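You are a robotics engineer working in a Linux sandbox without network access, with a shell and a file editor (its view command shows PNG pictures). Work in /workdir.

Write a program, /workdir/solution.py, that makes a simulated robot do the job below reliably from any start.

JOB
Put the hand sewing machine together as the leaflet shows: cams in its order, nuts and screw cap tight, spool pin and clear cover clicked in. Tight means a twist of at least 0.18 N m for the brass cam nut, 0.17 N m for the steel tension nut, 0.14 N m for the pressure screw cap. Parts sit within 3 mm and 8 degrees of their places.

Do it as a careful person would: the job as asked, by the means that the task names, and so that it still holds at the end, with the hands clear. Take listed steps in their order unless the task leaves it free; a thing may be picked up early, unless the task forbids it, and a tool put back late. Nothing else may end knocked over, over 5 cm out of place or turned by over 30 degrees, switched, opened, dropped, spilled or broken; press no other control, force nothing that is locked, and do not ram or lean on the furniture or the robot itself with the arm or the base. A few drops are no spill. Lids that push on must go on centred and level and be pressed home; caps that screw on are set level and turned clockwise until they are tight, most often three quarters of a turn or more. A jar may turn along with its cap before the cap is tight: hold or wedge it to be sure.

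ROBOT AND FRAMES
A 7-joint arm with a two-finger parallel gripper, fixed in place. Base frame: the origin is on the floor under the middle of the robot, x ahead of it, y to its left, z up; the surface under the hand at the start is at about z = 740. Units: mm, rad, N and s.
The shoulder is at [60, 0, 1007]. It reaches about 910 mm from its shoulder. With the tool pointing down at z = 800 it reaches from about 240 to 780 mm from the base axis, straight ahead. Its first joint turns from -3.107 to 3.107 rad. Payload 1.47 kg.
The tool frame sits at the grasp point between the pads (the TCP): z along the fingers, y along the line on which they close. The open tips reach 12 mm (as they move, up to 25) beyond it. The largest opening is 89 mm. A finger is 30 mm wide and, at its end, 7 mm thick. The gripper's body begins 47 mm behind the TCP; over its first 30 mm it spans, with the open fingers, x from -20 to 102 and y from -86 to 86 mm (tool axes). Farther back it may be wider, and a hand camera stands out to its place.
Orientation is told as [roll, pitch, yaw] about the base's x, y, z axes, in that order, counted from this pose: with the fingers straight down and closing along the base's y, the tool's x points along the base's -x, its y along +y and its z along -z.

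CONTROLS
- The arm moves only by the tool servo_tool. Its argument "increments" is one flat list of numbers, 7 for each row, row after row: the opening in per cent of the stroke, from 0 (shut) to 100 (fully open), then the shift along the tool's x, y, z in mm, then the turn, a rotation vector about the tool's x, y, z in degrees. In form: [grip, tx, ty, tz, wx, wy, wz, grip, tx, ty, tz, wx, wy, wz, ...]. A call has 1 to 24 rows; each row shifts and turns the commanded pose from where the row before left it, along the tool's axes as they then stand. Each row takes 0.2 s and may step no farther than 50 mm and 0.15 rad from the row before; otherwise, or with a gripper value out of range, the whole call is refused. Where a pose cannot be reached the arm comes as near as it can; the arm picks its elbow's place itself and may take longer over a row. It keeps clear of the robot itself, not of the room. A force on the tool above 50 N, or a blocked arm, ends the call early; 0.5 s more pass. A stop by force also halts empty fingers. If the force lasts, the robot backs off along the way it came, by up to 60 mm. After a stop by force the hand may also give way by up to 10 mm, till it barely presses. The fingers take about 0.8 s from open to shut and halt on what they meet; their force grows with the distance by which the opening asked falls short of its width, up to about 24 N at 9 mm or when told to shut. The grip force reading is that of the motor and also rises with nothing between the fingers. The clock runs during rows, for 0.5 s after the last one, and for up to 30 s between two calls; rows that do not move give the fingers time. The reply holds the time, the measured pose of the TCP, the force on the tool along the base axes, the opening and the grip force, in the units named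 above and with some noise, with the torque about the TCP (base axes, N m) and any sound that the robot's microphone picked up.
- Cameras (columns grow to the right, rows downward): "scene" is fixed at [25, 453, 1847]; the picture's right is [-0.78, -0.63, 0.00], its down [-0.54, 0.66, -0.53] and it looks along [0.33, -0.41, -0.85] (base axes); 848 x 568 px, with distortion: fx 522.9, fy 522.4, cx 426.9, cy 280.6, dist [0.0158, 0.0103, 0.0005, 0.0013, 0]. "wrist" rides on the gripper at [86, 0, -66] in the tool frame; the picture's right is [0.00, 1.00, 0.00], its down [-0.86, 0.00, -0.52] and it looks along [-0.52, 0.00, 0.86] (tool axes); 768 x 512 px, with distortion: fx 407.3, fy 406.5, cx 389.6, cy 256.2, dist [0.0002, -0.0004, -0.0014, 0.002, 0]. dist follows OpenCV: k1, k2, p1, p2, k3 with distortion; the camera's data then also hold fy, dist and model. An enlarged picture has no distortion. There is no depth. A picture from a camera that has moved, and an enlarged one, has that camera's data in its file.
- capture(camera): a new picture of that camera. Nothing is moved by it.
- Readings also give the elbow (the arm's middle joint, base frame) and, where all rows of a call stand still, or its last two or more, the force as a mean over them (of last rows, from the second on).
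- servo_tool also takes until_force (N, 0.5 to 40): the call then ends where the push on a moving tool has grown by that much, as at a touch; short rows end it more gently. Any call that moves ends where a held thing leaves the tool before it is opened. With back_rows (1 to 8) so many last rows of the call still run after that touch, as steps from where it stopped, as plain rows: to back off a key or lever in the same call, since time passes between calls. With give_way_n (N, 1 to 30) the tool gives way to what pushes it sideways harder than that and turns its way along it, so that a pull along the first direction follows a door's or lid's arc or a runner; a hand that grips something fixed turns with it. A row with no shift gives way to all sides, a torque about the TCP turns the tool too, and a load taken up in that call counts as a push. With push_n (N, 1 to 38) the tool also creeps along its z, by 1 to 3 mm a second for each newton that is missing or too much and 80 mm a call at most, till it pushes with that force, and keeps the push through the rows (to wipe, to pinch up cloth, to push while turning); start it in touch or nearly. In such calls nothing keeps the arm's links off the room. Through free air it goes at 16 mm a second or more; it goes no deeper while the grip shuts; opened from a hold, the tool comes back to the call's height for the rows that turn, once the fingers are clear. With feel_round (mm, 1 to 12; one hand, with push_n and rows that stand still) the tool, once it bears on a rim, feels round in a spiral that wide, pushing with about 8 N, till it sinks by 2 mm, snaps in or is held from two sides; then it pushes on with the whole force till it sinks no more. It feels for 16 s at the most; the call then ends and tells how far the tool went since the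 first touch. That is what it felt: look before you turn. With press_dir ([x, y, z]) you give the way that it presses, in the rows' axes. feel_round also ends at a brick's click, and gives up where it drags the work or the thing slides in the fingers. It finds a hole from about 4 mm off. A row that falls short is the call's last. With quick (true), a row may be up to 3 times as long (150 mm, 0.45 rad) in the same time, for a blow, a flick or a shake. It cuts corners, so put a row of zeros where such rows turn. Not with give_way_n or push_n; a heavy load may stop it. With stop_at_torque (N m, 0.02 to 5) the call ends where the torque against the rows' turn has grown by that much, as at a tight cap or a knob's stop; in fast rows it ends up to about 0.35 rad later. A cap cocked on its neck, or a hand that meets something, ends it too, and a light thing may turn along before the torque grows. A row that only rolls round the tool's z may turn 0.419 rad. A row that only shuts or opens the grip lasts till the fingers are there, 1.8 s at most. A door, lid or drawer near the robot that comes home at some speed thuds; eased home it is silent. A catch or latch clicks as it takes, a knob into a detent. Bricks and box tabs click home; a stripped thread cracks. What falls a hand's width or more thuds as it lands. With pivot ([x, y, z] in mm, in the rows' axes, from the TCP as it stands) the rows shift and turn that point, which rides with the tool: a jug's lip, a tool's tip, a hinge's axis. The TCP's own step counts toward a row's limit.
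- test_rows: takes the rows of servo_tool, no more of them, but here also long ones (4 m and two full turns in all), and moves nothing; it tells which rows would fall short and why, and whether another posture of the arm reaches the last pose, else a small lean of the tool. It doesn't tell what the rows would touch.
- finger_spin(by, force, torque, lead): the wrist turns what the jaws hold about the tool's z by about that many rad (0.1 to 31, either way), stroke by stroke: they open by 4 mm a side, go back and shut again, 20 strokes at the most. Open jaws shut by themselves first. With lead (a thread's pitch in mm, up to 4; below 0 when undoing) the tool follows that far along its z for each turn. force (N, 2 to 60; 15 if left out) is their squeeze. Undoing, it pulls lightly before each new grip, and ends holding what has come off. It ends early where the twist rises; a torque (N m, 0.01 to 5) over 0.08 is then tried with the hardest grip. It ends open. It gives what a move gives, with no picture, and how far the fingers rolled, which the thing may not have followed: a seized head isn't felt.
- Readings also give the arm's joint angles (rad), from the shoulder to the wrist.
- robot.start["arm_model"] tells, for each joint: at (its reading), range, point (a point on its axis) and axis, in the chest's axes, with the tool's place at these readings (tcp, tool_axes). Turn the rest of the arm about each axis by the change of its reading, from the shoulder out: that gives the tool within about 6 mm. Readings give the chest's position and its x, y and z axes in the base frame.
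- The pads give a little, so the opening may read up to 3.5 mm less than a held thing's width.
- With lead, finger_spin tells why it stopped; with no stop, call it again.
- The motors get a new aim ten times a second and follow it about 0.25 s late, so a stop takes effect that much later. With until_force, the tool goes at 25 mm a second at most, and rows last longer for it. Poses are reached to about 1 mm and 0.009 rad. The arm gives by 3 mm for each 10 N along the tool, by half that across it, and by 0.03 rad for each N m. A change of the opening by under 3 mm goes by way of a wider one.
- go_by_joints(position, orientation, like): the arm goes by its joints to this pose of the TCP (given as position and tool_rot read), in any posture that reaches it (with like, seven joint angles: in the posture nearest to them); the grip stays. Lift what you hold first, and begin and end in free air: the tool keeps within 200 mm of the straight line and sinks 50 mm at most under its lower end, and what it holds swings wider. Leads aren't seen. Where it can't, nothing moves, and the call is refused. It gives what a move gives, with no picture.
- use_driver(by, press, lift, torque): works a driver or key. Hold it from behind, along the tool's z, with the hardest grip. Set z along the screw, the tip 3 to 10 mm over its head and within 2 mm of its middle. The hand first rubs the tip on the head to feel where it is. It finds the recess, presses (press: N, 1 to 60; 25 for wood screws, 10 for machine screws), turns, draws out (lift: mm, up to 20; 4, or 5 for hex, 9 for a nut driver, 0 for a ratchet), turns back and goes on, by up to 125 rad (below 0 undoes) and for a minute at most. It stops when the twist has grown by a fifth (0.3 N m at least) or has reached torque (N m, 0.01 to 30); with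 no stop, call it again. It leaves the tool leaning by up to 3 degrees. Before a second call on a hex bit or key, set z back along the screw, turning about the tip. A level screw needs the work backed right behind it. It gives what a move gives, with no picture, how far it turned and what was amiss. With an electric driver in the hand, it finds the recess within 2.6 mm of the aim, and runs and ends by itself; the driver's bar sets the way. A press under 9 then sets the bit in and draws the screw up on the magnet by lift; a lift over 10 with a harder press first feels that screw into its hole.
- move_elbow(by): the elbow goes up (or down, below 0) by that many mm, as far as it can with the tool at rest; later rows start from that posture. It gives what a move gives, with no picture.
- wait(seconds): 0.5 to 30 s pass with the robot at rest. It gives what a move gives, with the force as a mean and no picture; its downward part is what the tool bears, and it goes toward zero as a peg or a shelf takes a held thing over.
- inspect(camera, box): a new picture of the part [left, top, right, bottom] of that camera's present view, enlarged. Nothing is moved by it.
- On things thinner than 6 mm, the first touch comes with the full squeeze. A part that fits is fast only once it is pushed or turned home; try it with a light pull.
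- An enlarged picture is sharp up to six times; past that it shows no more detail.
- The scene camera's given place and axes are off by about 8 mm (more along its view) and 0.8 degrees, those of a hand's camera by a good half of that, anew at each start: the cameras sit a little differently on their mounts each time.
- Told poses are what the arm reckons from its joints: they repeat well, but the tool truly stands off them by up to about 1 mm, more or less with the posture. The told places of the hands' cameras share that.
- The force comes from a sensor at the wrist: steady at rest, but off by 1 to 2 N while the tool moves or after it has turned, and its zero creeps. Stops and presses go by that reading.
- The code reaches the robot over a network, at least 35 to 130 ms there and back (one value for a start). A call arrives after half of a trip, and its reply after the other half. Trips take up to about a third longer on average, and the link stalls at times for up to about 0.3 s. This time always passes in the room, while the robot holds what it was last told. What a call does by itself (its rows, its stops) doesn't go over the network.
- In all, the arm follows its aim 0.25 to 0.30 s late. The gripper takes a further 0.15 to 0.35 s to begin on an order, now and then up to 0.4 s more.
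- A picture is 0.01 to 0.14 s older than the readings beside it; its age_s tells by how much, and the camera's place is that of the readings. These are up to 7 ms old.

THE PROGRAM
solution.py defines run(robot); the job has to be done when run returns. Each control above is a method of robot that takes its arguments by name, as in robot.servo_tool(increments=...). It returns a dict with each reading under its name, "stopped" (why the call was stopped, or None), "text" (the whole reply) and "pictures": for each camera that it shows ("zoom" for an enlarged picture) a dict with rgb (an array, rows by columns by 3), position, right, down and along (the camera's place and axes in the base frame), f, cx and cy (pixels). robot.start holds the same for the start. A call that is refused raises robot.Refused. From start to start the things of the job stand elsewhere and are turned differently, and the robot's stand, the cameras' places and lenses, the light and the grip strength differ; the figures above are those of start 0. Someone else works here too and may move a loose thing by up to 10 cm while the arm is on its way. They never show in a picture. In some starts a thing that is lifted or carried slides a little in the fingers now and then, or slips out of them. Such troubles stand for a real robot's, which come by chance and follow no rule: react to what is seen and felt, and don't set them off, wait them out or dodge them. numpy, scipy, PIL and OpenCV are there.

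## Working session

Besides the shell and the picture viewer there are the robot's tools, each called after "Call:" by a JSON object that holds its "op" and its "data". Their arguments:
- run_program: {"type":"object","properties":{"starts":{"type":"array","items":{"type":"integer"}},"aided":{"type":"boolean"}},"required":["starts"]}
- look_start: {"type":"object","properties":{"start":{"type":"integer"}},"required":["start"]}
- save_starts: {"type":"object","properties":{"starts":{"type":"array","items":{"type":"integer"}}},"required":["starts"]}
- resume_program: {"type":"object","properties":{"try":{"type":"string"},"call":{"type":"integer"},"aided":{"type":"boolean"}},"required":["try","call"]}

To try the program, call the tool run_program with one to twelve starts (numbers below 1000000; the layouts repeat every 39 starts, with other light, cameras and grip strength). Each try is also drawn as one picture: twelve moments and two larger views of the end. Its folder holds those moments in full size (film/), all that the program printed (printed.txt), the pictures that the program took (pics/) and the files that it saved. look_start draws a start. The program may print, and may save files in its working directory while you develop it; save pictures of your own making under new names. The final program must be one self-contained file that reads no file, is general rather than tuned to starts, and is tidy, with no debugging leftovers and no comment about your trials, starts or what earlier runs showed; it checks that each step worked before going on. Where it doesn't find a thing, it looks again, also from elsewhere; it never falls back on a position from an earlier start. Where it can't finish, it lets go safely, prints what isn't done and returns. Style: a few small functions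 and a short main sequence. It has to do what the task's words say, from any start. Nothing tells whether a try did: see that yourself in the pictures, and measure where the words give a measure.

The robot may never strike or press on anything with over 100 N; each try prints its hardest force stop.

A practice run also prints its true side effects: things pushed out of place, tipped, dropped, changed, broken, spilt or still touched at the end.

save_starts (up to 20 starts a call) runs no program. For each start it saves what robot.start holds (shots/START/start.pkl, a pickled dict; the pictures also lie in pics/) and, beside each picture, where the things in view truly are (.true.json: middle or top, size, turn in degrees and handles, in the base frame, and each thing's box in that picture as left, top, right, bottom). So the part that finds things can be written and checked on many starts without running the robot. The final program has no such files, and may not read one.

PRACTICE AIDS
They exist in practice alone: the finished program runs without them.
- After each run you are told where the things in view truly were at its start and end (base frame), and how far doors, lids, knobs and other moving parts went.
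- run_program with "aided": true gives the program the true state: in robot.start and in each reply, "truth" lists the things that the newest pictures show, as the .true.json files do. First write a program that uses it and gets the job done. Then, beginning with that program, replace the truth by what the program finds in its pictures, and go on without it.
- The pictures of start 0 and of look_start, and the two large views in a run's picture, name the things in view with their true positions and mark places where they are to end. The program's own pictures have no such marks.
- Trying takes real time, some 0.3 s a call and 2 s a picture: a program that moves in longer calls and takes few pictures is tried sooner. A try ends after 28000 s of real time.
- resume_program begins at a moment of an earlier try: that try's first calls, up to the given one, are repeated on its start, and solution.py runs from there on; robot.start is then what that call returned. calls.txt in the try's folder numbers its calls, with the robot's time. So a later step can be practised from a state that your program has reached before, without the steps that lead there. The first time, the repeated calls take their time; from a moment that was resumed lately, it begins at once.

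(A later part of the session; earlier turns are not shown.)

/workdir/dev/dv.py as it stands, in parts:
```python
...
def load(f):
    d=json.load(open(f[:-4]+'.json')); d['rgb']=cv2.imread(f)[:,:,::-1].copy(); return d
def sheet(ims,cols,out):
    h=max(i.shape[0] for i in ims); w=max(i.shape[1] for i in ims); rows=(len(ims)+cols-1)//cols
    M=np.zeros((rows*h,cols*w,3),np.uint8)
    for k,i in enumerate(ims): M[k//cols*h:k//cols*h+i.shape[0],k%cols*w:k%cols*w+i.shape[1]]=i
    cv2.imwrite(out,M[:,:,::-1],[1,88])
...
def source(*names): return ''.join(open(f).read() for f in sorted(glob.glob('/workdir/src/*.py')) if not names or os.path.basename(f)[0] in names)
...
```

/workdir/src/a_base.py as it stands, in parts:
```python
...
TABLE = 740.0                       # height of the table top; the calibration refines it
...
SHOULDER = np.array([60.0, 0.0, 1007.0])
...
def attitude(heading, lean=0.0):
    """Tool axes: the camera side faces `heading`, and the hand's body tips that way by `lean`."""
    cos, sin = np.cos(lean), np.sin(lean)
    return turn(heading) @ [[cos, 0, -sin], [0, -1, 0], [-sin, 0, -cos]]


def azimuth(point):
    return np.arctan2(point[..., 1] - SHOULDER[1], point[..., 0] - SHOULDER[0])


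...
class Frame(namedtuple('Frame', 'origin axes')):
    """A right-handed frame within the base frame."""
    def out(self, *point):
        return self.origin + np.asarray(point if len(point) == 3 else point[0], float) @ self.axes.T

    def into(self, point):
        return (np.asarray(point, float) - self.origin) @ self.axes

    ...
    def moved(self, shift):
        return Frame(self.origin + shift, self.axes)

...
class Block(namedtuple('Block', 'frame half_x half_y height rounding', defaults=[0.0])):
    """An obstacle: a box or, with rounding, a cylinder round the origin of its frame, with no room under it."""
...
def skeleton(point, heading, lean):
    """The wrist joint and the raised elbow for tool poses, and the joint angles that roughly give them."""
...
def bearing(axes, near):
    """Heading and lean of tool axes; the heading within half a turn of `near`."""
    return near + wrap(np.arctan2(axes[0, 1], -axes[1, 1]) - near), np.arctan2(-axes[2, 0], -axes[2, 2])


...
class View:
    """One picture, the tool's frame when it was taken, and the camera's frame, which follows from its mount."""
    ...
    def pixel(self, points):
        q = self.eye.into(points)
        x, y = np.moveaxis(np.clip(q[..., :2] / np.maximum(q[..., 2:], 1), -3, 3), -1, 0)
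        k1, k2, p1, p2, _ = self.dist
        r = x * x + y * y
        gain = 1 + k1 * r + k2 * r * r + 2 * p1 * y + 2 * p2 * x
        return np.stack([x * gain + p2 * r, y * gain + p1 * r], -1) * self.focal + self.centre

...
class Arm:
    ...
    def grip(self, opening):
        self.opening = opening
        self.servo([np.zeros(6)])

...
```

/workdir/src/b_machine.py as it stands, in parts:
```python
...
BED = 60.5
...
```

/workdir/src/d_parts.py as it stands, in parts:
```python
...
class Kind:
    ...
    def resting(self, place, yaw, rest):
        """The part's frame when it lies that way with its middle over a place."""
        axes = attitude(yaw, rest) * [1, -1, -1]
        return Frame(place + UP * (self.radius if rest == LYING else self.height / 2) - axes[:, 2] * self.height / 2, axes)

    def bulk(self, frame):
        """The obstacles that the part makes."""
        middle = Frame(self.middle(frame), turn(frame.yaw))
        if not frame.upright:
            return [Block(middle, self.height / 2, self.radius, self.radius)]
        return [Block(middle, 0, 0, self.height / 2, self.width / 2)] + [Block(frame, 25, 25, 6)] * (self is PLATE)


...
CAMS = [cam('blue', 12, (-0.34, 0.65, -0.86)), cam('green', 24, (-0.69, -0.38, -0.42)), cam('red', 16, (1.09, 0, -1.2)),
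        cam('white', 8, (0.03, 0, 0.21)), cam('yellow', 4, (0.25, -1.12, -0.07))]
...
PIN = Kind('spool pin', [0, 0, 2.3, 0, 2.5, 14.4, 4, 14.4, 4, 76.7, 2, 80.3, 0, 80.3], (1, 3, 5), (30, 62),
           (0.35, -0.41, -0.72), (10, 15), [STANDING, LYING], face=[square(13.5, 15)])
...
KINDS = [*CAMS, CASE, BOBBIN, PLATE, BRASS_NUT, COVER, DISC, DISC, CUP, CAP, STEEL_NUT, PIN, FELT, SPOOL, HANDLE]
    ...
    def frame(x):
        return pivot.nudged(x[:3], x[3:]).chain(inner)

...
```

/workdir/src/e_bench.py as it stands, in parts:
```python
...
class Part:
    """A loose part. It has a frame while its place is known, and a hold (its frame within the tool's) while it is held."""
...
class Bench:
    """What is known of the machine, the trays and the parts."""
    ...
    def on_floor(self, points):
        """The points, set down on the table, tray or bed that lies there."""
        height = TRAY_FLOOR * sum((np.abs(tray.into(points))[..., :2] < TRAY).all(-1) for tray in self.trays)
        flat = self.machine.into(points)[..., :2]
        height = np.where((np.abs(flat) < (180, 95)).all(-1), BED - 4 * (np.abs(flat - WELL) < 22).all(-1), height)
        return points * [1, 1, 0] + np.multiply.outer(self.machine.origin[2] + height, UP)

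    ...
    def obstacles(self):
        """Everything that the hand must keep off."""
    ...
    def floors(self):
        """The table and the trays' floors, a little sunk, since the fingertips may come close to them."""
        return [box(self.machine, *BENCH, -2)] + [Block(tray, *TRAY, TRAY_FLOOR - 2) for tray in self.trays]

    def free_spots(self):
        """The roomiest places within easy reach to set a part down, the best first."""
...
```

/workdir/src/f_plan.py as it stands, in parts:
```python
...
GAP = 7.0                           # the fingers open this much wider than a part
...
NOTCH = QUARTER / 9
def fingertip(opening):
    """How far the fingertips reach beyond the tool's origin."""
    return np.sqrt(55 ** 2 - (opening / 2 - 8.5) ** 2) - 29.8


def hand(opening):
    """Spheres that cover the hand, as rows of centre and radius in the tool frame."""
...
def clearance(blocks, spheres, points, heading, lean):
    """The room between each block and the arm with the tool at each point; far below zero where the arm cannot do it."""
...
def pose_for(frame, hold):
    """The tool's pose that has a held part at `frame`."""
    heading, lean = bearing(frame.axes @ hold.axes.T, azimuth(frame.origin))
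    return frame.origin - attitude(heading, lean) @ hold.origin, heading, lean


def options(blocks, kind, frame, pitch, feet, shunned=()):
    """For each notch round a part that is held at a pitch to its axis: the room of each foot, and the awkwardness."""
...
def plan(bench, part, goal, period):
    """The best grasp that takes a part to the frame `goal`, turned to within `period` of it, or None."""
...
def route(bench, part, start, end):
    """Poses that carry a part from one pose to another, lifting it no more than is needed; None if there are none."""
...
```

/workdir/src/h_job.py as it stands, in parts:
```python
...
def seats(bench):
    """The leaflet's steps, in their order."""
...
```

```bash
cd /workdir && cat > dev/t26.py <<'EOF'
from dv import *
exec(source())
R={**pickle.load(open('dev/det0.pkl','rb')),**pickle.load(open('dev/det1.pkl','rb'))}
order=[CAMS[i] for i in (0,4,2,3,1)]
def bench_of(d):
    M,S,TR,F=R[d]
    B=Bench.__new__(Bench); B.machine=Frame(*M); B.sheet=Frame(*S); B.trays=[Frame(*t) for t in TR]; B.loose=[Part(k) for k in KINDS]; B.fixed=[]; B.cams=order
    for p,f in zip(B.loose,F):
        p.frame=Frame(*f) if f else None
        if p.kind.perch or p.kind is PIN:
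            height, radius = (15, 19) if p.kind is PIN else (p.kind.perch, 10)
            B.fixed.append(Block(Frame(B.on_floor(p.frame.origin), np.eye(3)), 0, 0, height, radius))
    return B
if __name__=='__main__':
  for i,d in enumerate(sorted(R)):
    if i%2!=int(sys.argv[1]): continue
    B=bench_of(d); out=[]; tp=[]; tr=[]; tops=[]
    for seat in seats(B):
        kind=seat.kind; part=next(p for p in B.loose if p.kind is kind)
        goal=seat.frame.moved((seat.slack + 5 * (seat.frame.origin[2] < TABLE + BED)) * seat.frame.axes[:, 2])
        t0=time.time(); g=plan(B,part,goal,kind.period); tp.append(time.time()-t0); tag=''
        if not g:
            tag='*%s'%B.machine.into(part.frame.origin)[:2].round()
            for rest,place in product(kind.rests[:2],B.free_spots()):
                g=plan(B,part,kind.resting(place,azimuth(place),rest),0)
                if g: break
            if g:
                part.frame=g.goal; g=plan(B,part,goal,kind.period)
                if not g: tag+='NO2'
        if not g: out.append(f'NONE {seat.kind.name}{tag}')
        else:
            p0=pose_for(g.start,g.hold); o=seat.frame.axes[:,2]; p1=pose_for(Frame(seat.frame.origin+(seat.mouth+17)*o,g.goal.axes),g.hold)
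            if tag or abs(p0[2])>.01 or abs(p1[2])>.01: out.append(f'{seat.kind.name[:3]}{seat.kind.name[-2:]}{tag} {p0[2]:.1f}/{p1[2]:.1f}')
            part.hold,part.frame=g.hold,None
            t0=time.time(); r=route(B,part,p0,p1); tr.append(time.time()-t0)
            tops.append('--' if r is None else '%.0f'%(r[:,2].max()-max(p0[0][2],p1[0][2])))
        B.loose.remove(part); B.fixed+=kind.bulk(seat.frame)[:1]
    print(d[9:],'plan %.1f route %.1f'%(max(tp),max(tr)),', '.join(out),'\n     ',' '.join(tops),flush=True)
EOF
export OMP_NUM_THREADS=1 && (python3 dev/t26.py 0 > /tmp/a0 2>&1 & python3 dev/t26.py 1 > /tmp/a1 2>&1; wait; cat /tmp/a0 /tmp/a1)
```

```text
start0 plan 1.5 route 0.7 bobse 0.3/0.3, bobin 0.3/0.3, covte 0.2/0.2, redam 0.2/0.2, braut 0.1/0.1, steut -0.2/-0.2, spoin -0.1/-0.1 
      15 15 15 15 15 15 15 15 15 15 15 15 15 15 15 15 15 15 0
start10 plan 1.5 route 0.8 bobse 0.3/0.3, bobin 0.3/0.3, covte 0.2/0.2, yelam -0.5/-0.5, whiam -0.2/-0.2, gream -0.2/-0.2, braut 0.2/0.2, sprup -0.1/-0.1 
      -- 15 15 15 15 15 15 15 -- 15 15 15 15 15 15 -- 15 15 0
start2 plan 1.6 route 0.7 bobse 0.3/0.3, bobin 0.3/0.3, covte 0.2/0.2, braut -0.2/-0.2, steut -0.4/-0.4 
      -- 15 15 15 15 15 15 15 15 15 15 15 15 15 15 -- 15 15 0
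start4 plan 1.4 route 0.8 bobse 0.3/0.3, bobin 0.3/0.3, covte 0.2/0.2, yelam -0.2/-0.2, whiam -0.1/-0.1, braut 0.2/0.2 
      15 15 -- 15 15 15 15 15 15 15 15 15 15 15 15 15 15 15 0
start6 plan 1.4 route 0.7 bobse 0.3/0.3, bobin 0.2/0.2, covte 0.2/0.2, bluam -0.2/-0.2, yelam -0.2/-0.2, gream -0.1/-0.1 
      15 15 15 15 15 15 15 15 15 15 15 15 15 15 15 15 15 15 0
start8 plan 1.8 route 0.8 bobse 0.3/0.3, bobin -0.5/-0.5, covte 0.2/0.2, braut -0.3/-0.3, sprup -0.2/-0.2, spoin -0.1/-0.1 
      15 15 15 15 15 15 15 15 15 15 15 15 15 15 15 15 15 15 0
start13 plan 1.5 route 0.8 bobse 0.3/0.3, bobin 0.3/0.3, covte 0.2/0.2 
      15 15 15 15 15 15 15 15 15 15 15 15 15 15 15 15 15 15 0
start21 plan 1.4 route 0.8 bobse 0.3/0.3, bobin 0.3/0.3, covte 0.2/0.2, redam 0.1/0.1, steut -0.1/-0.1 
      15 15 15 15 15 15 15 15 15 15 15 15 15 15 15 15 15 15 0
start27 plan 1.7 route 0.9 bobse 0.3/0.3, bobin 0.3/0.3, covte 0.2/0.2, redam 0.4/0.4, braut 0.1/0.1, steut 0.1/0.1 
      15 15 15 15 15 15 15 15 15 15 15 15 15 15 15 15 15 15 0
start35 plan 1.5 route 0.8 bobse 0.3/0.3, bobin 0.3/0.3, covte 0.2/0.2 
      15 15 15 15 15 15 15 15 15 15 15 15 15 15 15 15 15 15 0
start24 plan 1.4 route 0.8 bobse 0.3/0.3, bobin 0.3/0.3, covte 0.2/0.2 
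      15 15 15 15 15 15 15 15 15 15 15 15 15 15 30 15 15 15 0
start1 plan 1.9 route 0.8 bobse 0.3/0.3, bobin 0.3/0.3, covte 0.2/0.2, whiam -0.1/-0.1, spoin -0.3/-0.3, throl -0.1/-0.1 
      15 15 15 15 15 15 15 15 15 15 15 15 15 15 30 15 15 15 0
start11 plan 1.5 route 0.8 bobse 0.3/0.3, bobin 0.3/0.3, covte 0.2/0.2, steut 0.1/0.1 
      15 15 15 15 15 15 15 15 15 15 15 15 15 15 15 15 15 15 0
start3 plan 2.1 route 0.8 bobse 0.3/0.3, bobin 0.3/0.3, covte 0.2/0.2, yelam -0.1/-0.1, braut -0.2/-0.2, scrap -0.9/-0.9, steut -0.1/-0.1, spoin -0.2/-0.2 
      15 15 15 15 15 15 15 15 15 15 15 15 15 15 15 -- 15 15 0
start5 plan 1.5 route 0.8 bobse 0.3/0.3, bobin 0.3/0.3, covte 0.2/0.2, braut 0.1/0.1 
      15 15 15 15 15 15 15 15 15 15 15 15 15 15 15 15 15 15 0
start7 plan 1.8 route 0.8 bobse 0.3/0.3, bobin 0.3/0.3, covte 0.2/0.2, cleer -0.2/-0.2, sprup 0.3/0.3, steut -0.1/-0.1 
      15 15 15 15 15 15 15 15 15 15 15 15 15 15 15 15 15 15 0
start9 plan 1.3 route 0.7 bobse 0.3/0.3, bobin 0.3/0.3, covte 0.2/0.2, spoin -0.1/-0.1, throl -0.3/-0.3 
      15 15 15 15 15 15 15 15 15 15 15 15 15 15 15 15 15 15 0
start16 plan 2.7 route 0.8 bobse 0.3/0.3, bobin 0.2/0.2, covte 0.2/0.2, yelam -0.1/-0.1, NONE white cam*[-17. 276.], braut -0.4/-0.4, steut 0.2/0.2, spoin -0.1/-0.1 
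      15 30 15 15 15 15 15 15 15 15 15 15 15 -- -- 15 15 0
start22 plan 1.3 route 0.9 bobse 0.3/0.3, bobin 0.3/0.3, covte 0.2/0.2, sprup -0.1/-0.1, steut 0.2/0.2 
      15 15 15 15 15 15 15 15 15 15 15 15 15 15 15 15 15 15 0
start33 plan 1.5 route 0.8 bobse 0.3/0.3, bobin 0.3/0.3, covte 0.2/0.2 
      15 15 15 15 15 15 15 15 15 15 15 15 15 15 15 15 15 15 0
start37 plan 1.8 route 0.8 bobse 0.3/0.3, bobin 0.3/0.3, covte 0.3/0.3, yelam -0.1/-0.1, steut -0.2/-0.2 
      15 15 15 15 15 15 15 15 15 15 15 15 15 15 -- 15 15 15 0
```

```bash
cd /workdir && cat > dev/t31.py <<'EOF'
from t26 import *
d=[k for k in R if k.endswith('start16')][0]
B=bench_of(d); print(B.machine.origin,np.degrees(B.machine.yaw))
for seat in seats(B)[:6]:
    part=next(p for p in B.loose if p.kind is seat.kind); B.loose.remove(part); B.fixed+=seat.kind.bulk(seat.frame)[:1]
seat=seats(B)[6]; part=next(p for p in B.loose if p.kind is seat.kind); kind=part.kind
print(kind.name,part.frame.origin,np.hypot(*part.frame.origin[:2]),np.degrees(part.frame.yaw))
print([(p.kind.name,(p.frame.origin-part.frame.origin).round()) for p in B.loose if np.linalg.norm(p.frame.origin-part.frame.origin)<150])
blocks=B.obstacles()+B.floors()
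shifts,depths=np.array(list(product([0,-4,4,-8,8,-11,11],np.linspace(0,2.5,4)))).T
for pitch in np.arange(-11,12)*np.pi/32:
    feet=np.c_[shifts,0*shifts,fingertip(kind.width)-depths]-kind.grip[1]*attitude(0,pitch)[2]
    room,cost=options(blocks,kind,part.frame,pitch,feet)
    n,f=np.unravel_index(room.argmax(),room.shape); print('%.2f'%pitch,room.max().round(1),n,shifts[f],depths[f],(room>-90).sum())
print(B.machine.into(B.free_spots()))
EOF
python3 dev/t31.py; cat old/src_018/f_*.py | head -90
```

```text
[390.07 437.48 740.19] -45.079766439639464
white cam [573.5  644.41 740.19] 862.650800058993 -15.07976643963947
[('white cam', array([0., 0., 0.]))]
-1.08 -99.0 0 0.0 0.0 0
-0.98 -27.1 10 -11.0 0.0 251
-0.88 -20.1 3 -8.0 2.5 230
-0.79 -19.9 3 11.0 1.6666666666666667 224
-0.69 -25.3 4 8.0 2.5 192
-0.59 -24.5 6 11.0 0.0 136
-0.49 -22.7 7 11.0 0.0 22
-0.39 -99.0 0 0.0 0.0 0
-0.29 -99.0 0 0.0 0.0 0
-0.20 -99.0 0 0.0 0.0 0
-0.10 -99.0 0 0.0 0.0 0
0.00 -99.0 0 0.0 0.0 0
0.10 -99.0 0 0.0 0.0 0
0.20 -99.0 0 0.0 0.0 0
0.29 -99.0 0 0.0 0.0 0
0.39 -99.0 0 0.0 0.0 0
0.49 -99.0 0 0.0 0.0 0
0.59 -29.3 22 -11.0 0.0 12
0.69 -25.3 22 -8.0 2.5 52
0.79 -19.9 21 -11.0 1.6666666666666667 84
0.88 -20.1 21 8.0 2.5 90
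0.98 -27.1 28 11.0 0.0 111
1.08 -99.0 0 0.0 0.0 0
[[ 532. -149.    0.]
 [ 222. -159.    0.]
 [-288.  -59.    9.]
 [ -78. -159.    0.]]


# ---------------------------------------------------------------- choosing a grasp
# A grasp is a heading and a lean of the hand, and the place of the part's foot in the tool frame. The part stays
# upright, so the hand has the same lean where it picks the part up and where it puts it down.

Grasp = namedtuple('Grasp', 'heading lean foot last_heading')
GAP = 7.0                           # the fingers open this much wider than a part
WRIST = 2.6                         # the hand turns this far either way
NOTCH = QUARTER / 9


def fingertip(opening):
    """How far the fingertips reach beyond the tool's origin."""
    return np.sqrt(55 ** 2 - (opening / 2 - 8.5) ** 2) - 29.8


def hand(opening):
    """Spheres that cover the hand, as rows of centre and radius in the tool frame."""
    tip, y = fingertip(opening), opening / 2
    half = [(x, y + 3.5, tip - z, 3.5) for x in (-11.5, -4, 4, 11.5) for z in (3.5, 13)]
    half += [(x, y + 7.5, tip - z, 7.5) for x in (-8, 8) for z in (27, 40)]
    half += [(0, y + 22, tip - 62, 17), (0, 40, -67, 20), (0, 12, -67, 20), (0, 25, -110, 38), (82, 6, -74, 22),
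             (55, 0, -100, 20), (-40, 15, -132, 30), (0, 0, -180, 50), (0, 0, -250, 56)]
    return np.concatenate([half, np.multiply(half, [1, -1, 1, 1])])


def clearance(blocks, spheres, place, feet, heading, lean):
    """The room around the hand with each of `feet` at `place`; far below zero where the arm cannot do it."""
    axes = attitude(heading, lean)
    points = place - feet @ axes.T
    wrist, elbow, _ = skeleton(points[0], heading, lean)
    if not SHORTEST < np.linalg.norm(wrist - SHOULDER) < LONGEST - 1 or abs(heading - azimuth(wrist)) > WRIST:
        return np.full(len(feet), -99.0)
    centres = points[:, None] + np.r_[spheres[:, :3] @ axes.T, np.linspace(wrist, elbow, 4) - points[0]]
    radii = np.r_[spheres[:, 3], np.full(4, 42)]
    return np.min([block.distance(centres) - radii for block in blocks], (0, 2))


def options(blocks, kind, place, yaw, feet, lean):
    """The headings, in notches from `yaw`, and the room that each grasp has at each of them."""
    notches = round((azimuth(place) - yaw) / NOTCH) + np.arange(-15, 16)
    near = [block for block in blocks if block.distance(place + 100 * UP) < 260]
    spheres = hand(2 * kind.radius + GAP)
    return notches, np.array([clearance(near, spheres, place, feet, yaw + n * NOTCH, lean) for n in notches])


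def plan(bench, part, goal, period, upright=False, shunned=()):
    """The best grasp that takes a part to the frame `goal`, turned to within `period` of it, or None."""
    kind, best = part.kind, (-np.inf, None)
    blocks = bench.obstacles() + bench.floors()
    lowest = max(kind.grip[0], 0.5 + bench.on_floor(part.frame.origin)[2] - part.frame.origin[2])
    shifts, levels = np.array(list(product([0] if upright else [0, -4, 4, -8, 8, -11, 11], np.linspace(lowest, kind.grip[1], 4)))).T
    for lean in [0.0] if upright else sorted(np.arange(-9, 8) / 10, key=abs):
        if best[0] > 4.5 - 4 * abs(lean):
            break
        feet = np.outer(shifts, [1, 0, 0]) - np.outer(levels, UP @ attitude(0, lean)) + fingertip(2 * kind.radius) * UP
        firsts, first_room = options(blocks, kind, part.frame.origin, part.frame.yaw, feet, lean)
        lasts, last_room = options(blocks, kind, goal.origin, goal.yaw, feet, lean)
        first, last = part.frame.yaw + NOTCH * firsts[:, None, None], goal.yaw + NOTCH * lasts[None, :, None]
        room = np.minimum(first_room[:, None], last_room[None] + 2)
        merit = np.minimum(room, 4.5) + np.clip(room - 4.5, 0, 10) / 50 - 4 * abs(lean) - 0.08 * np.abs(shifts)
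        merit -= (levels - lowest) / (kind.grip[1] - lowest + 1) + 0.1 * (first - azimuth(part.frame.origin)) ** 2
        merit -= 0.1 * (last - azimuth(goal.origin)) ** 2 + 2 * sum(np.abs(wrap(first - h, np.pi)) < 0.4 for h in shunned)
        allowed = (room > 1.5) & ((firsts[:, None, None] - lasts[None, :, None]) % max(round(period / NOTCH), 1) == 0)
        merit[~allowed | (kind is HANDLE) & (firsts[:, None, None] % 18 != 0)] = -np.inf
        i, j, k = np.unravel_index(merit.argmax(), merit.shape)
        if merit[i, j, k] > best[0]:
            best = (merit[i, j, k], Grasp(first[i, 0, 0], lean, feet[k], last[0, j, 0]))
    return best[1]
```

```bash
cd /workdir && cat >> dev/t31.py <<'EOF'
sp=hand(kind.width+GAP)
for pitch in (-0.88,-0.79,-0.69,-0.59):
  for notch in (2,3,4,5,6,7):
    feet=np.c_[shifts,0*shifts,fingertip(kind.width)-depths]-kind.grip[1]*attitude(0,pitch)[2]
    axes=part.frame.axes@attitude(notch*NOTCH,pitch); h,l=bearing(axes,azimuth(part.frame.origin)); pts=part.frame.origin-feet@axes.T
    c=clearance(blocks,sp,pts,h,l); f=c.min(0).argmax(); 
    w,e=skeleton(pts[f],h,l)[:2]
    print(pitch,notch,'%.2f'%(h-azimuth(part.frame.origin)),c[:,f].min().round(1),[(k,round(blocks[k].height),c[k,f].round(1)) for k in np.nonzero(c[:,f]<1.5)[0]][:4],B.machine.into(w).round(),B.machine.into(e).round(),round(np.linalg.norm(w-SHOULDER)))
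EOF
python3 dev/t31.py | tail -24
```

```text
-0.88 2 -0.81 -99.0 [(np.int64(0), 30, np.float64(-99.0)), (np.int64(1), 112, np.float64(-99.0)), (np.int64(2), 112, np.float64(-99.0)), (np.int64(3), 126, np.float64(-99.0))] [-108.   57.  155.] [ -21. -261.  275.] 638
-0.88 3 -0.64 -20.1 [(np.int64(1), 112, np.float64(-19.7)), (np.int64(2), 112, np.float64(-20.1))] [-74.  47. 155.] [  -8. -261.  311.] 619
-0.88 4 -0.46 -38.6 [(np.int64(1), 112, np.float64(-28.6)), (np.int64(2), 112, np.float64(-38.6)), (np.int64(16), 237, np.float64(-0.6))] [-44.  38. 143.] [   4. -260.  324.] 606
-0.88 5 -0.29 -45.0 [(np.int64(1), 112, np.float64(-16.2)), (np.int64(2), 112, np.float64(-45.0)), (np.int64(17), 262, np.float64(-11.2))] [-19.  32. 134.] [  18. -258.  329.] 598
-0.88 6 -0.11 -47.7 [(np.int64(1), 112, np.float64(-0.1)), (np.int64(2), 112, np.float64(-47.7)), (np.int64(17), 262, np.float64(-14.4))] [  1.  29. 126.] [  33. -255.  330.] 594
-0.88 7 0.06 -46.5 [(np.int64(2), 112, np.float64(-46.5)), (np.int64(17), 262, np.float64(-5.5))] [ 17.  30. 125.] [  49. -253.  330.] 593
-0.79 2 -0.81 -99.0 [(np.int64(0), 30, np.float64(-99.0)), (np.int64(1), 112, np.float64(-99.0)), (np.int64(2), 112, np.float64(-99.0)), (np.int64(3), 126, np.float64(-99.0))] [-101.   68.  173.] [ -15. -259.  268.] 643
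-0.79 3 -0.64 -19.7 [(np.int64(1), 112, np.float64(-19.6)), (np.int64(2), 112, np.float64(-19.7)), (np.int64(44), -1, np.float64(-8.2))] [-76.  47. 159.] [  -7. -261.  313.] 619
-0.79 4 -0.46 -27.1 [(np.int64(1), 112, np.float64(-17.1)), (np.int64(2), 112, np.float64(-27.1))] [-44.  50. 161.] [   8. -258.  322.] 614
-0.79 5 -0.29 -33.4 [(np.int64(1), 112, np.float64(-12.3)), (np.int64(2), 112, np.float64(-33.4)), (np.int64(17), 262, np.float64(0.3))] [-21.  44. 153.] [  21. -257.  330.] 605
-0.79 6 -0.11 -36.0 [(np.int64(2), 112, np.float64(-36.0)), (np.int64(17), 262, np.float64(-3.4))] [ -1.  41. 148.] [  34. -255.  333.] 601
-0.79 7 0.06 -34.7 [(np.int64(2), 112, np.float64(-34.7))] [ 16.  42. 147.] [  49. -254.  333.] 600
-0.69 2 -0.81 -99.0 [(np.int64(0), 30, np.float64(-99.0)), (np.int64(1), 112, np.float64(-99.0)), (np.int64(2), 112, np.float64(-99.0)), (np.int64(3), 126, np.float64(-99.0))] [-93.  80. 191.] [  -8. -259.  232.] 650
-0.69 3 -0.64 -28.7 [(np.int64(1), 112, np.float64(-19.8)), (np.int64(2), 112, np.float64(-28.7)), (np.int64(44), -1, np.float64(-8.4))] [-73.  59. 176.] [  -2. -259.  310.] 626
-0.69 4 -0.46 -25.7 [(np.int64(1), 112, np.float64(-14.5)), (np.int64(2), 112, np.float64(-25.7)), (np.int64(44), -1, np.float64(-3.9))] [-46.  52. 173.] [  10. -259.  327.] 615
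-0.69 5 -0.29 -25.7 [(np.int64(1), 112, np.float64(-7.7)), (np.int64(2), 112, np.float64(-25.7)), (np.int64(44), -1, np.float64(1.1))] [-23.  52. 172.] [  23. -257.  332.] 610
-0.69 6 -0.11 -26.2 [(np.int64(2), 112, np.float64(-26.2)), (np.int64(44), -1, np.float64(-0.8))] [ -3.  51. 166.] [  35. -255.  333.] 607
-0.69 7 0.06 -26.3 [(np.int64(2), 112, np.float64(-26.3)), (np.int64(44), -1, np.float64(0.5))] [ 15.  51. 166.] [  48. -255.  336.] 605
-0.59 2 -0.81 -99.0 [(np.int64(0), 30, np.float64(-99.0)), (np.int64(1), 112, np.float64(-99.0)), (np.int64(2), 112, np.float64(-99.0)), (np.int64(3), 126, np.float64(-99.0))] [-84.  94. 208.] [  -1. -256.  240.] 659
-0.59 3 -0.64 -99.0 [(np.int64(0), 30, np.float64(-99.0)), (np.int64(1), 112, np.float64(-99.0)), (np.int64(2), 112, np.float64(-99.0)), (np.int64(3), 126, np.float64(-99.0))] [-63.  81. 201.] [   6. -254.  281.] 643
-0.59 4 -0.46 -29.3 [(np.int64(1), 112, np.float64(-14.6)), (np.int64(2), 112, np.float64(-29.3)), (np.int64(44), -1, np.float64(-6.3))] [-45.  63. 189.] [  13. -257.  322.] 623
-0.59 5 -0.29 -25.5 [(np.int64(1), 112, np.float64(-4.7)), (np.int64(2), 112, np.float64(-25.5)), (np.int64(44), -1, np.float64(-6.3))] [-24.  57. 184.] [  24. -257.  334.] 613
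-0.59 6 -0.11 -24.5 [(np.int64(2), 112, np.float64(-24.5)), (np.int64(44), -1, np.float64(-6.3))] [ -4.  54. 181.] [  36. -257.  339.] 608
-0.59 7 0.06 -25.7 [(np.int64(2), 112, np.float64(-25.7)), (np.int64(44), -1, np.float64(-6.3))] [ 15.  56. 181.] [  48. -256.  340.] 608
```

Call:
{"op": "look_start", "data": {"start": 16}}

```text
time_s: 0.0
position: [330.3, 350.5, 1187.4]
tool_rot: [0.0, 0.0, -0.002]
wrist_force: [0.0, 0.0, 0.0]
wrist_torque: [0.0, 0.0, 0.0]
gripper_width: 88.9
grip_force: 0.0
joint angles: [0.899, -0.038, 0.014, 1.445, 0.0, 1.735, -2.227]
elbow: [84.9, 32.9, 1301.9]
chest position: [0.0, -0.1, 1007.1]
chest axes: [[1.0, 0.0, 0.0], [0.0, 1.0, 0.0], [0.0, 0.0, 1.0]]
pictures: runs/020_start16/pics/000_scene.png, runs/020_start16/pics/000_wrist.png
```

View /workdir/runs/020_start16/pics/000_scene.png

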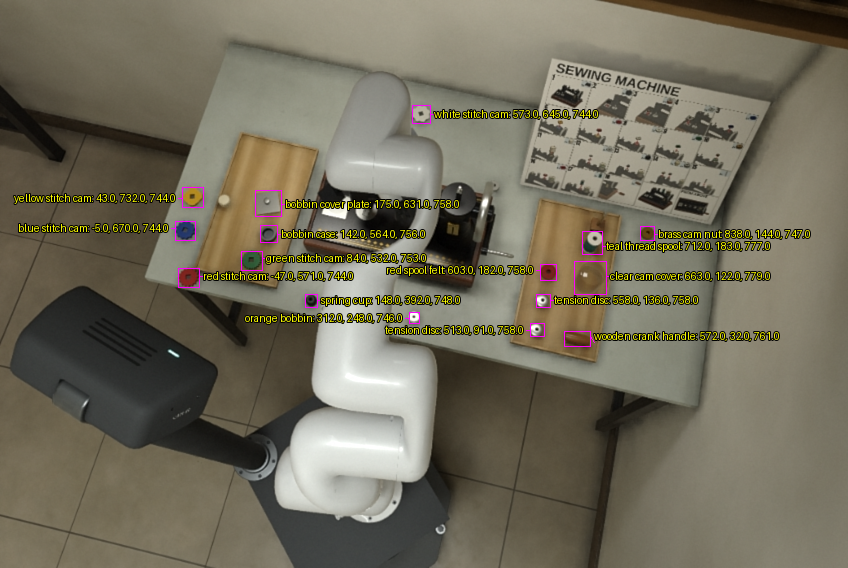

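```bash
cd /workdir && cat shots/16/pics/000_scene.true.json | python3 -c "
import json,sys
d=json.load(sys.stdin)
for t in (d if isinstance(d,list) else d.get('things',d)): print(t['name'],t.get('centre') or t.get('top'),t.get('size'))
"
```

```text
bobbin case [142.0, 564.0, 756.0] [34.0, 34.0, 15.0]
orange bobbin [312.0, 248.0, 746.0] [21.0, 20.0, 12.0]
bobbin cover plate [175.0, 631.0, 758.0] [50.0, 50.0, 18.0]
blue stitch cam [-5.0, 670.0, 744.0] [41.0, 41.0, 8.0]
yellow stitch cam [43.0, 732.0, 744.0] [41.0, 41.0, 8.0]
red stitch cam [-47.0, 571.0, 744.0] [41.0, 41.0, 8.0]
white stitch cam [573.0, 645.0, 744.0] [41.0, 41.0, 8.0]
green stitch cam [84.0, 532.0, 753.0] [41.0, 41.0, 8.0]
tension disc [513.0, 91.0, 758.0] [28.0, 27.0, 5.0]
tension disc [558.0, 136.0, 758.0] [28.0, 27.0, 5.0]
spring cup [148.0, 392.0, 748.0] [24.0, 23.0, 16.0]
red spool felt [603.0, 182.0, 758.0] [33.0, 31.0, 5.0]
teal thread spool [712.0, 183.0, 777.0] [30.0, 29.0, 56.0]
wooden crank handle [572.0, 32.0, 761.0] [23.0, 22.0, 50.0]
brass cam nut [838.0, 144.0, 747.0] [28.0, 27.0, 13.0]
clear cam cover [663.0, 122.0, 779.0] [54.0, 53.0, 61.0]
```

```bash
cd /workdir && ls shots | wc -l && cat > dev/t32.py <<'EOF'
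from dv import *
for s in range(39):
    T={}
    for c in('scene','wrist'):
        f=f'shots/{s}/pics/000_{c}.true.json'
        if not os.path.exists(f): continue
        d=json.load(open(f))
        for t in (d if isinstance(d,list) else d.get('things',d)): T[t['name']+str(np.round(t['centre'][0]))]=t
    r=sorted([(round(float(np.hypot(t['centre'][0]-60,t['centre'][1]))),t['name'][:12]) for t in T.values()])
    print(s,len(T),r[:2],r[-3:])
EOF
python3 dev/t32.py
```

```text
40
0 16 [(221, 'red stitch c'), (304, 'bobbin case')] [(621, 'brass cam nu'), (622, 'white stitch'), (623, 'clear cam co')]
1 16 [(380, 'spring cup'), (393, 'bobbin case')] [(711, 'white stitch'), (727, 'teal thread '), (761, 'orange bobbi')]
2 16 [(330, 'green stitch'), (358, 'blue stitch ')] [(671, 'teal thread '), (699, 'yellow stitc'), (701, 'bobbin cover')]
3 16 [(346, 'orange bobbi'), (491, 'tension disc')] [(706, 'green stitch'), (713, 'brass cam nu'), (727, 'yellow stitc')]
4 16 [(374, 'tension disc'), (424, 'wooden crank')] [(694, 'green stitch'), (711, 'white stitch'), (756, 'yellow stitc')]
5 16 [(252, 'brass cam nu'), (343, 'green stitch')] [(569, 'teal thread '), (590, 'bobbin cover'), (606, 'white stitch')]
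6 16 [(358, 'bobbin case'), (387, 'tension disc')] [(728, 'green stitch'), (744, 'blue stitch '), (757, 'yellow stitc')]
7 16 [(195, 'spring cup'), (318, 'green stitch')] [(602, 'brass cam nu'), (632, 'teal thread '), (733, 'clear cam co')]
8 16 [(451, 'bobbin case'), (453, 'tension disc')] [(745, 'brass cam nu'), (753, 'spring cup'), (801, 'orange bobbi')]
9 16 [(258, 'bobbin case'), (381, 'orange bobbi')] [(622, 'brass cam nu'), (623, 'clear cam co'), (772, 'teal thread ')]
10 16 [(395, 'orange bobbi'), (436, 'tension disc')] [(736, 'white stitch'), (742, 'green stitch'), (813, 'yellow stitc')]
11 16 [(294, 'tension disc'), (316, 'bobbin case')] [(586, 'blue stitch '), (595, 'yellow stitc'), (661, 'spring cup')]
12 16 [(330, 'orange bobbi'), (342, 'spring cup')] [(633, 'teal thread '), (689, 'yellow stitc'), (732, 'brass cam nu')]
13 16 [(353, 'brass cam nu'), (364, 'tension disc')] [(673, 'teal thread '), (678, 'yellow stitc'), (679, 'white stitch')]
14 16 [(320, 'bobbin case'), (453, 'spring cup')] [(654, 'bobbin cover'), (666, 'brass cam nu'), (692, 'teal thread ')]
15 16 [(256, 'bobbin cover'), (400, 'tension disc')] [(582, 'teal thread '), (604, 'orange bobbi'), (668, 'blue stitch ')]
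16 16 [(354, 'orange bobbi'), (402, 'spring cup')] [(732, 'yellow stitc'), (791, 'brass cam nu'), (824, 'white stitch')]
17 16 [(275, 'spring cup'), (290, 'green stitch')] [(663, 'red stitch c'), (678, 'yellow stitc'), (691, 'bobbin cover')]
18 16 [(353, 'teal thread '), (365, 'red stitch c')] [(576, 'brass cam nu'), (623, 'clear cam co'), (667, 'spring cup')]
19 16 [(415, 'green stitch'), (435, 'tension disc')] [(655, 'teal thread '), (671, 'yellow stitc'), (721, 'clear cam co')]
20 16 [(181, 'spring cup'), (290, 'tension disc')] [(600, 'blue stitch '), (635, 'yellow stitc'), (645, 'red stitch c')]
21 16 [(237, 'red stitch c'), (270, 'spring cup')] [(609, 'brass cam nu'), (632, 'teal thread '), (652, 'yellow stitc')]
22 16 [(349, 'tension disc'), (397, 'tension disc')] [(642, 'yellow stitc'), (661, 'clear cam co'), (714, 'spring cup')]
23 16 [(191, 'orange bobbi'), (249, 'red stitch c')] [(610, 'teal thread '), (639, 'bobbin cover'), (673, 'clear cam co')]
24 16 [(369, 'tension disc'), (370, 'pressure scr')] [(608, 'yellow stitc'), (641, 'teal thread '), (649, 'white stitch')]
25 16 [(277, 'spring cup'), (309, 'teal thread ')] [(590, 'bobbin cover'), (642, 'blue stitch '), (744, 'yellow stitc')]
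26 16 [(368, 'bobbin cover'), (374, 'tension disc')] [(701, 'white stitch'), (724, 'blue stitch '), (749, 'yellow stitc')]
27 16 [(184, 'red stitch c'), (352, 'orange bobbi')] [(578, 'yellow stitc'), (620, 'teal thread '), (634, 'clear cam co')]
28 16 [(310, 'orange bobbi'), (364, 'tension disc')] [(623, 'yellow stitc'), (630, 'white stitch'), (692, 'brass cam nu')]
29 16 [(349, 'spring cup'), (374, 'bobbin case')] [(623, 'brass cam nu'), (623, 'clear cam co'), (776, 'teal thread ')]
30 16 [(318, 'spring cup'), (436, 'tension disc')] [(682, 'white stitch'), (689, 'yellow stitc'), (748, 'green stitch')]
31 16 [(183, 'brass cam nu'), (279, 'spring cup')] [(571, 'green stitch'), (608, 'yellow stitc'), (641, 'blue stitch ')]
32 16 [(362, 'blue stitch '), (402, 'tension disc')] [(702, 'clear cam co'), (718, 'yellow stitc'), (741, 'orange bobbi')]
33 16 [(289, 'blue stitch '), (357, 'tension disc')] [(587, 'red stitch c'), (608, 'yellow stitc'), (670, 'brass cam nu')]
34 16 [(369, 'tension disc'), (393, 'bobbin case')] [(606, 'spring cup'), (622, 'teal thread '), (624, 'yellow stitc')]
35 16 [(264, 'orange bobbi'), (306, 'brass cam nu')] [(645, 'blue stitch '), (648, 'yellow stitc'), (672, 'bobbin cover')]
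36 16 [(240, 'bobbin case'), (289, 'tension disc')] [(641, 'brass cam nu'), (653, 'yellow stitc'), (685, 'spring cup')]
37 16 [(327, 'bobbin case'), (416, 'spring cup')] [(702, 'green stitch'), (714, 'bobbin cover'), (727, 'yellow stitc')]
38 16 [(257, 'bobbin case'), (393, 'yellow stitc')] [(585, 'clear cam co'), (591, 'brass cam nu'), (709, 'teal thread ')]
```

```bash
cd /workdir && cat > dev/t33.py <<'EOF'
from dv import *
exec(source('a'))
st=pickle.load(open('shots/16/start.pkl','rb')); am=st['arm_model']
print(am if not isinstance(am,dict) else {k:v for k,v in am.items()})
EOF
python3 dev/t33.py; ls runs/018_start7/film runs/018_start7 | head -40
```

```text
{'at': [0.89937, -0.03857, 0.01431, 1.44496, 0.00017, 1.73451, -2.22669], 'range': [[-3.05433, 3.05433], [-2.02458, 2.05949], [-3.05433, 3.05433], [-0.05236, 3.15905], [-3.05433, 3.05433], [-1.65806, 3.10669], [-3.05433, 3.05433]], 'point': [[60.0, 0.0, 0.0], [60.0, 0.0, 0.0], [53.0, -8.8, 292.8], [85.0, 32.7, 294.8], [283.6, 290.2, 427.3], [283.6, 290.2, 427.3], [330.1, 350.5, 330.3]], 'axis': [[0.0, 0.0, 1.0], [-0.783, 0.622, 0.0], [-0.0239, -0.0301, 0.9993], [-0.7918, 0.6108, -0.0005], [0.6025, 0.7812, 0.1636], [-0.7918, 0.6108, -0.0003], [0.0006, 0.0003, -1.0]], 'slides': [False, False, False, False, False, False, False], 'tcp': [330.2, 350.5, 180.5], 'tool_axes': [[-1.0, 0.0011, -0.0006], [0.0011, 1.0, 0.0003], [0.0006, 0.0003, -1.0]]}
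runs/018_start7:
calls.txt
film
film.png
loc_0046.pkl
loc_0046_sight_bobbincase.jpg
loc_0054.pkl
loc_0054_feel_hold_bobbincase.jpg
loc_0060.pkl
loc_0060_check_seat_bobbincase.jpg
loc_0064.pkl
loc_0064_sight_bobbin.jpg
loc_0072.pkl
loc_0072_feel_hold_bobbin.jpg
loc_0078.pkl
loc_0078_check_seat_bobbin.jpg
loc_0082.pkl
loc_0082_sight_coverplate.jpg
loc_0090.pkl
loc_0090_feel_hold_coverplate.jpg
loc_0100.pkl
loc_0100_check_seat_coverplate.jpg
loc_0104.pkl
loc_0104_sight_bluecam.jpg
loc_0112.pkl
loc_0112_feel_hold_bluecam.jpg
loc_0118.pkl
loc_0118_check_seat_bluecam.jpg
loc_0122.pkl
loc_0122_sight_yellowcam.jpg
loc_0130.pkl
loc_0130_feel_hold_yellowcam.jpg
loc_0137.pkl
loc_0137_check_seat_yellowcam.jpg
loc_0141.pkl
loc_0141_sight_redcam.jpg
loc_0149.pkl
loc_0149_feel_hold_redcam.jpg
loc_0155.pkl
loc_0155_check_seat_redcam.jpg
```

```bash
cd /workdir && cat > dev/t33.py <<'EOF'
from dv import *
exec(source('a'))
ims=[]
for s in (16,0,3,8):
    st=pickle.load(open(f'shots/{s}/start.pkl','rb')); am=st['arm_model']; pic=st['pictures']['scene']
    P=np.array(am['point'])+[0,0,1007]; A=np.array(am['axis'])
    eye=Frame(np.array(pic['position']),np.transpose([pic['right'],pic['down'],pic['along']]))
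    v=View(pic,eye,Frame(np.zeros(3),np.eye(3)))
    K=3; im=cv2.resize(v.rgb,None,fx=K,fy=K,interpolation=cv2.INTER_CUBIC)
    def sph(c,r,col): 
        p=(v.pixel(c)+.5)*K; cv2.circle(im,(int(p[0]),int(p[1])),int(r*K*v.focal[0]/eye.into(c)[2]),col,1,cv2.LINE_AA); cv2.circle(im,(int(p[0]),int(p[1])),3,col,-1)
    W=P[4]; fa=A[4]; lat=A[5]
    sph(P[3],55,(255,0,0)); sph(W,40,(255,0,0)); sph(P[6],40,(0,0,255)); sph(P[6]+A[6]*-50,40,(0,0,255))
    for a,l in eval(sys.argv[1]): sph(W-a*fa-l*lat,40,(0,160,0))
    c=(v.pixel(W-120*fa)*K).astype(int); x0,y0=np.clip(c-[420,450],0,None)
    ims.append(cv2.resize(im[y0:y0+900,x0:x0+840],None,fx=.7,fy=.7,interpolation=cv2.INTER_AREA))
sheet(ims,2,'v/a.jpg')
EOF
python3 dev/t33.py "[(0,60),(60,60),(120,60),(170,0),(250,0),(340,0)]"
```

```text
(no output)
```

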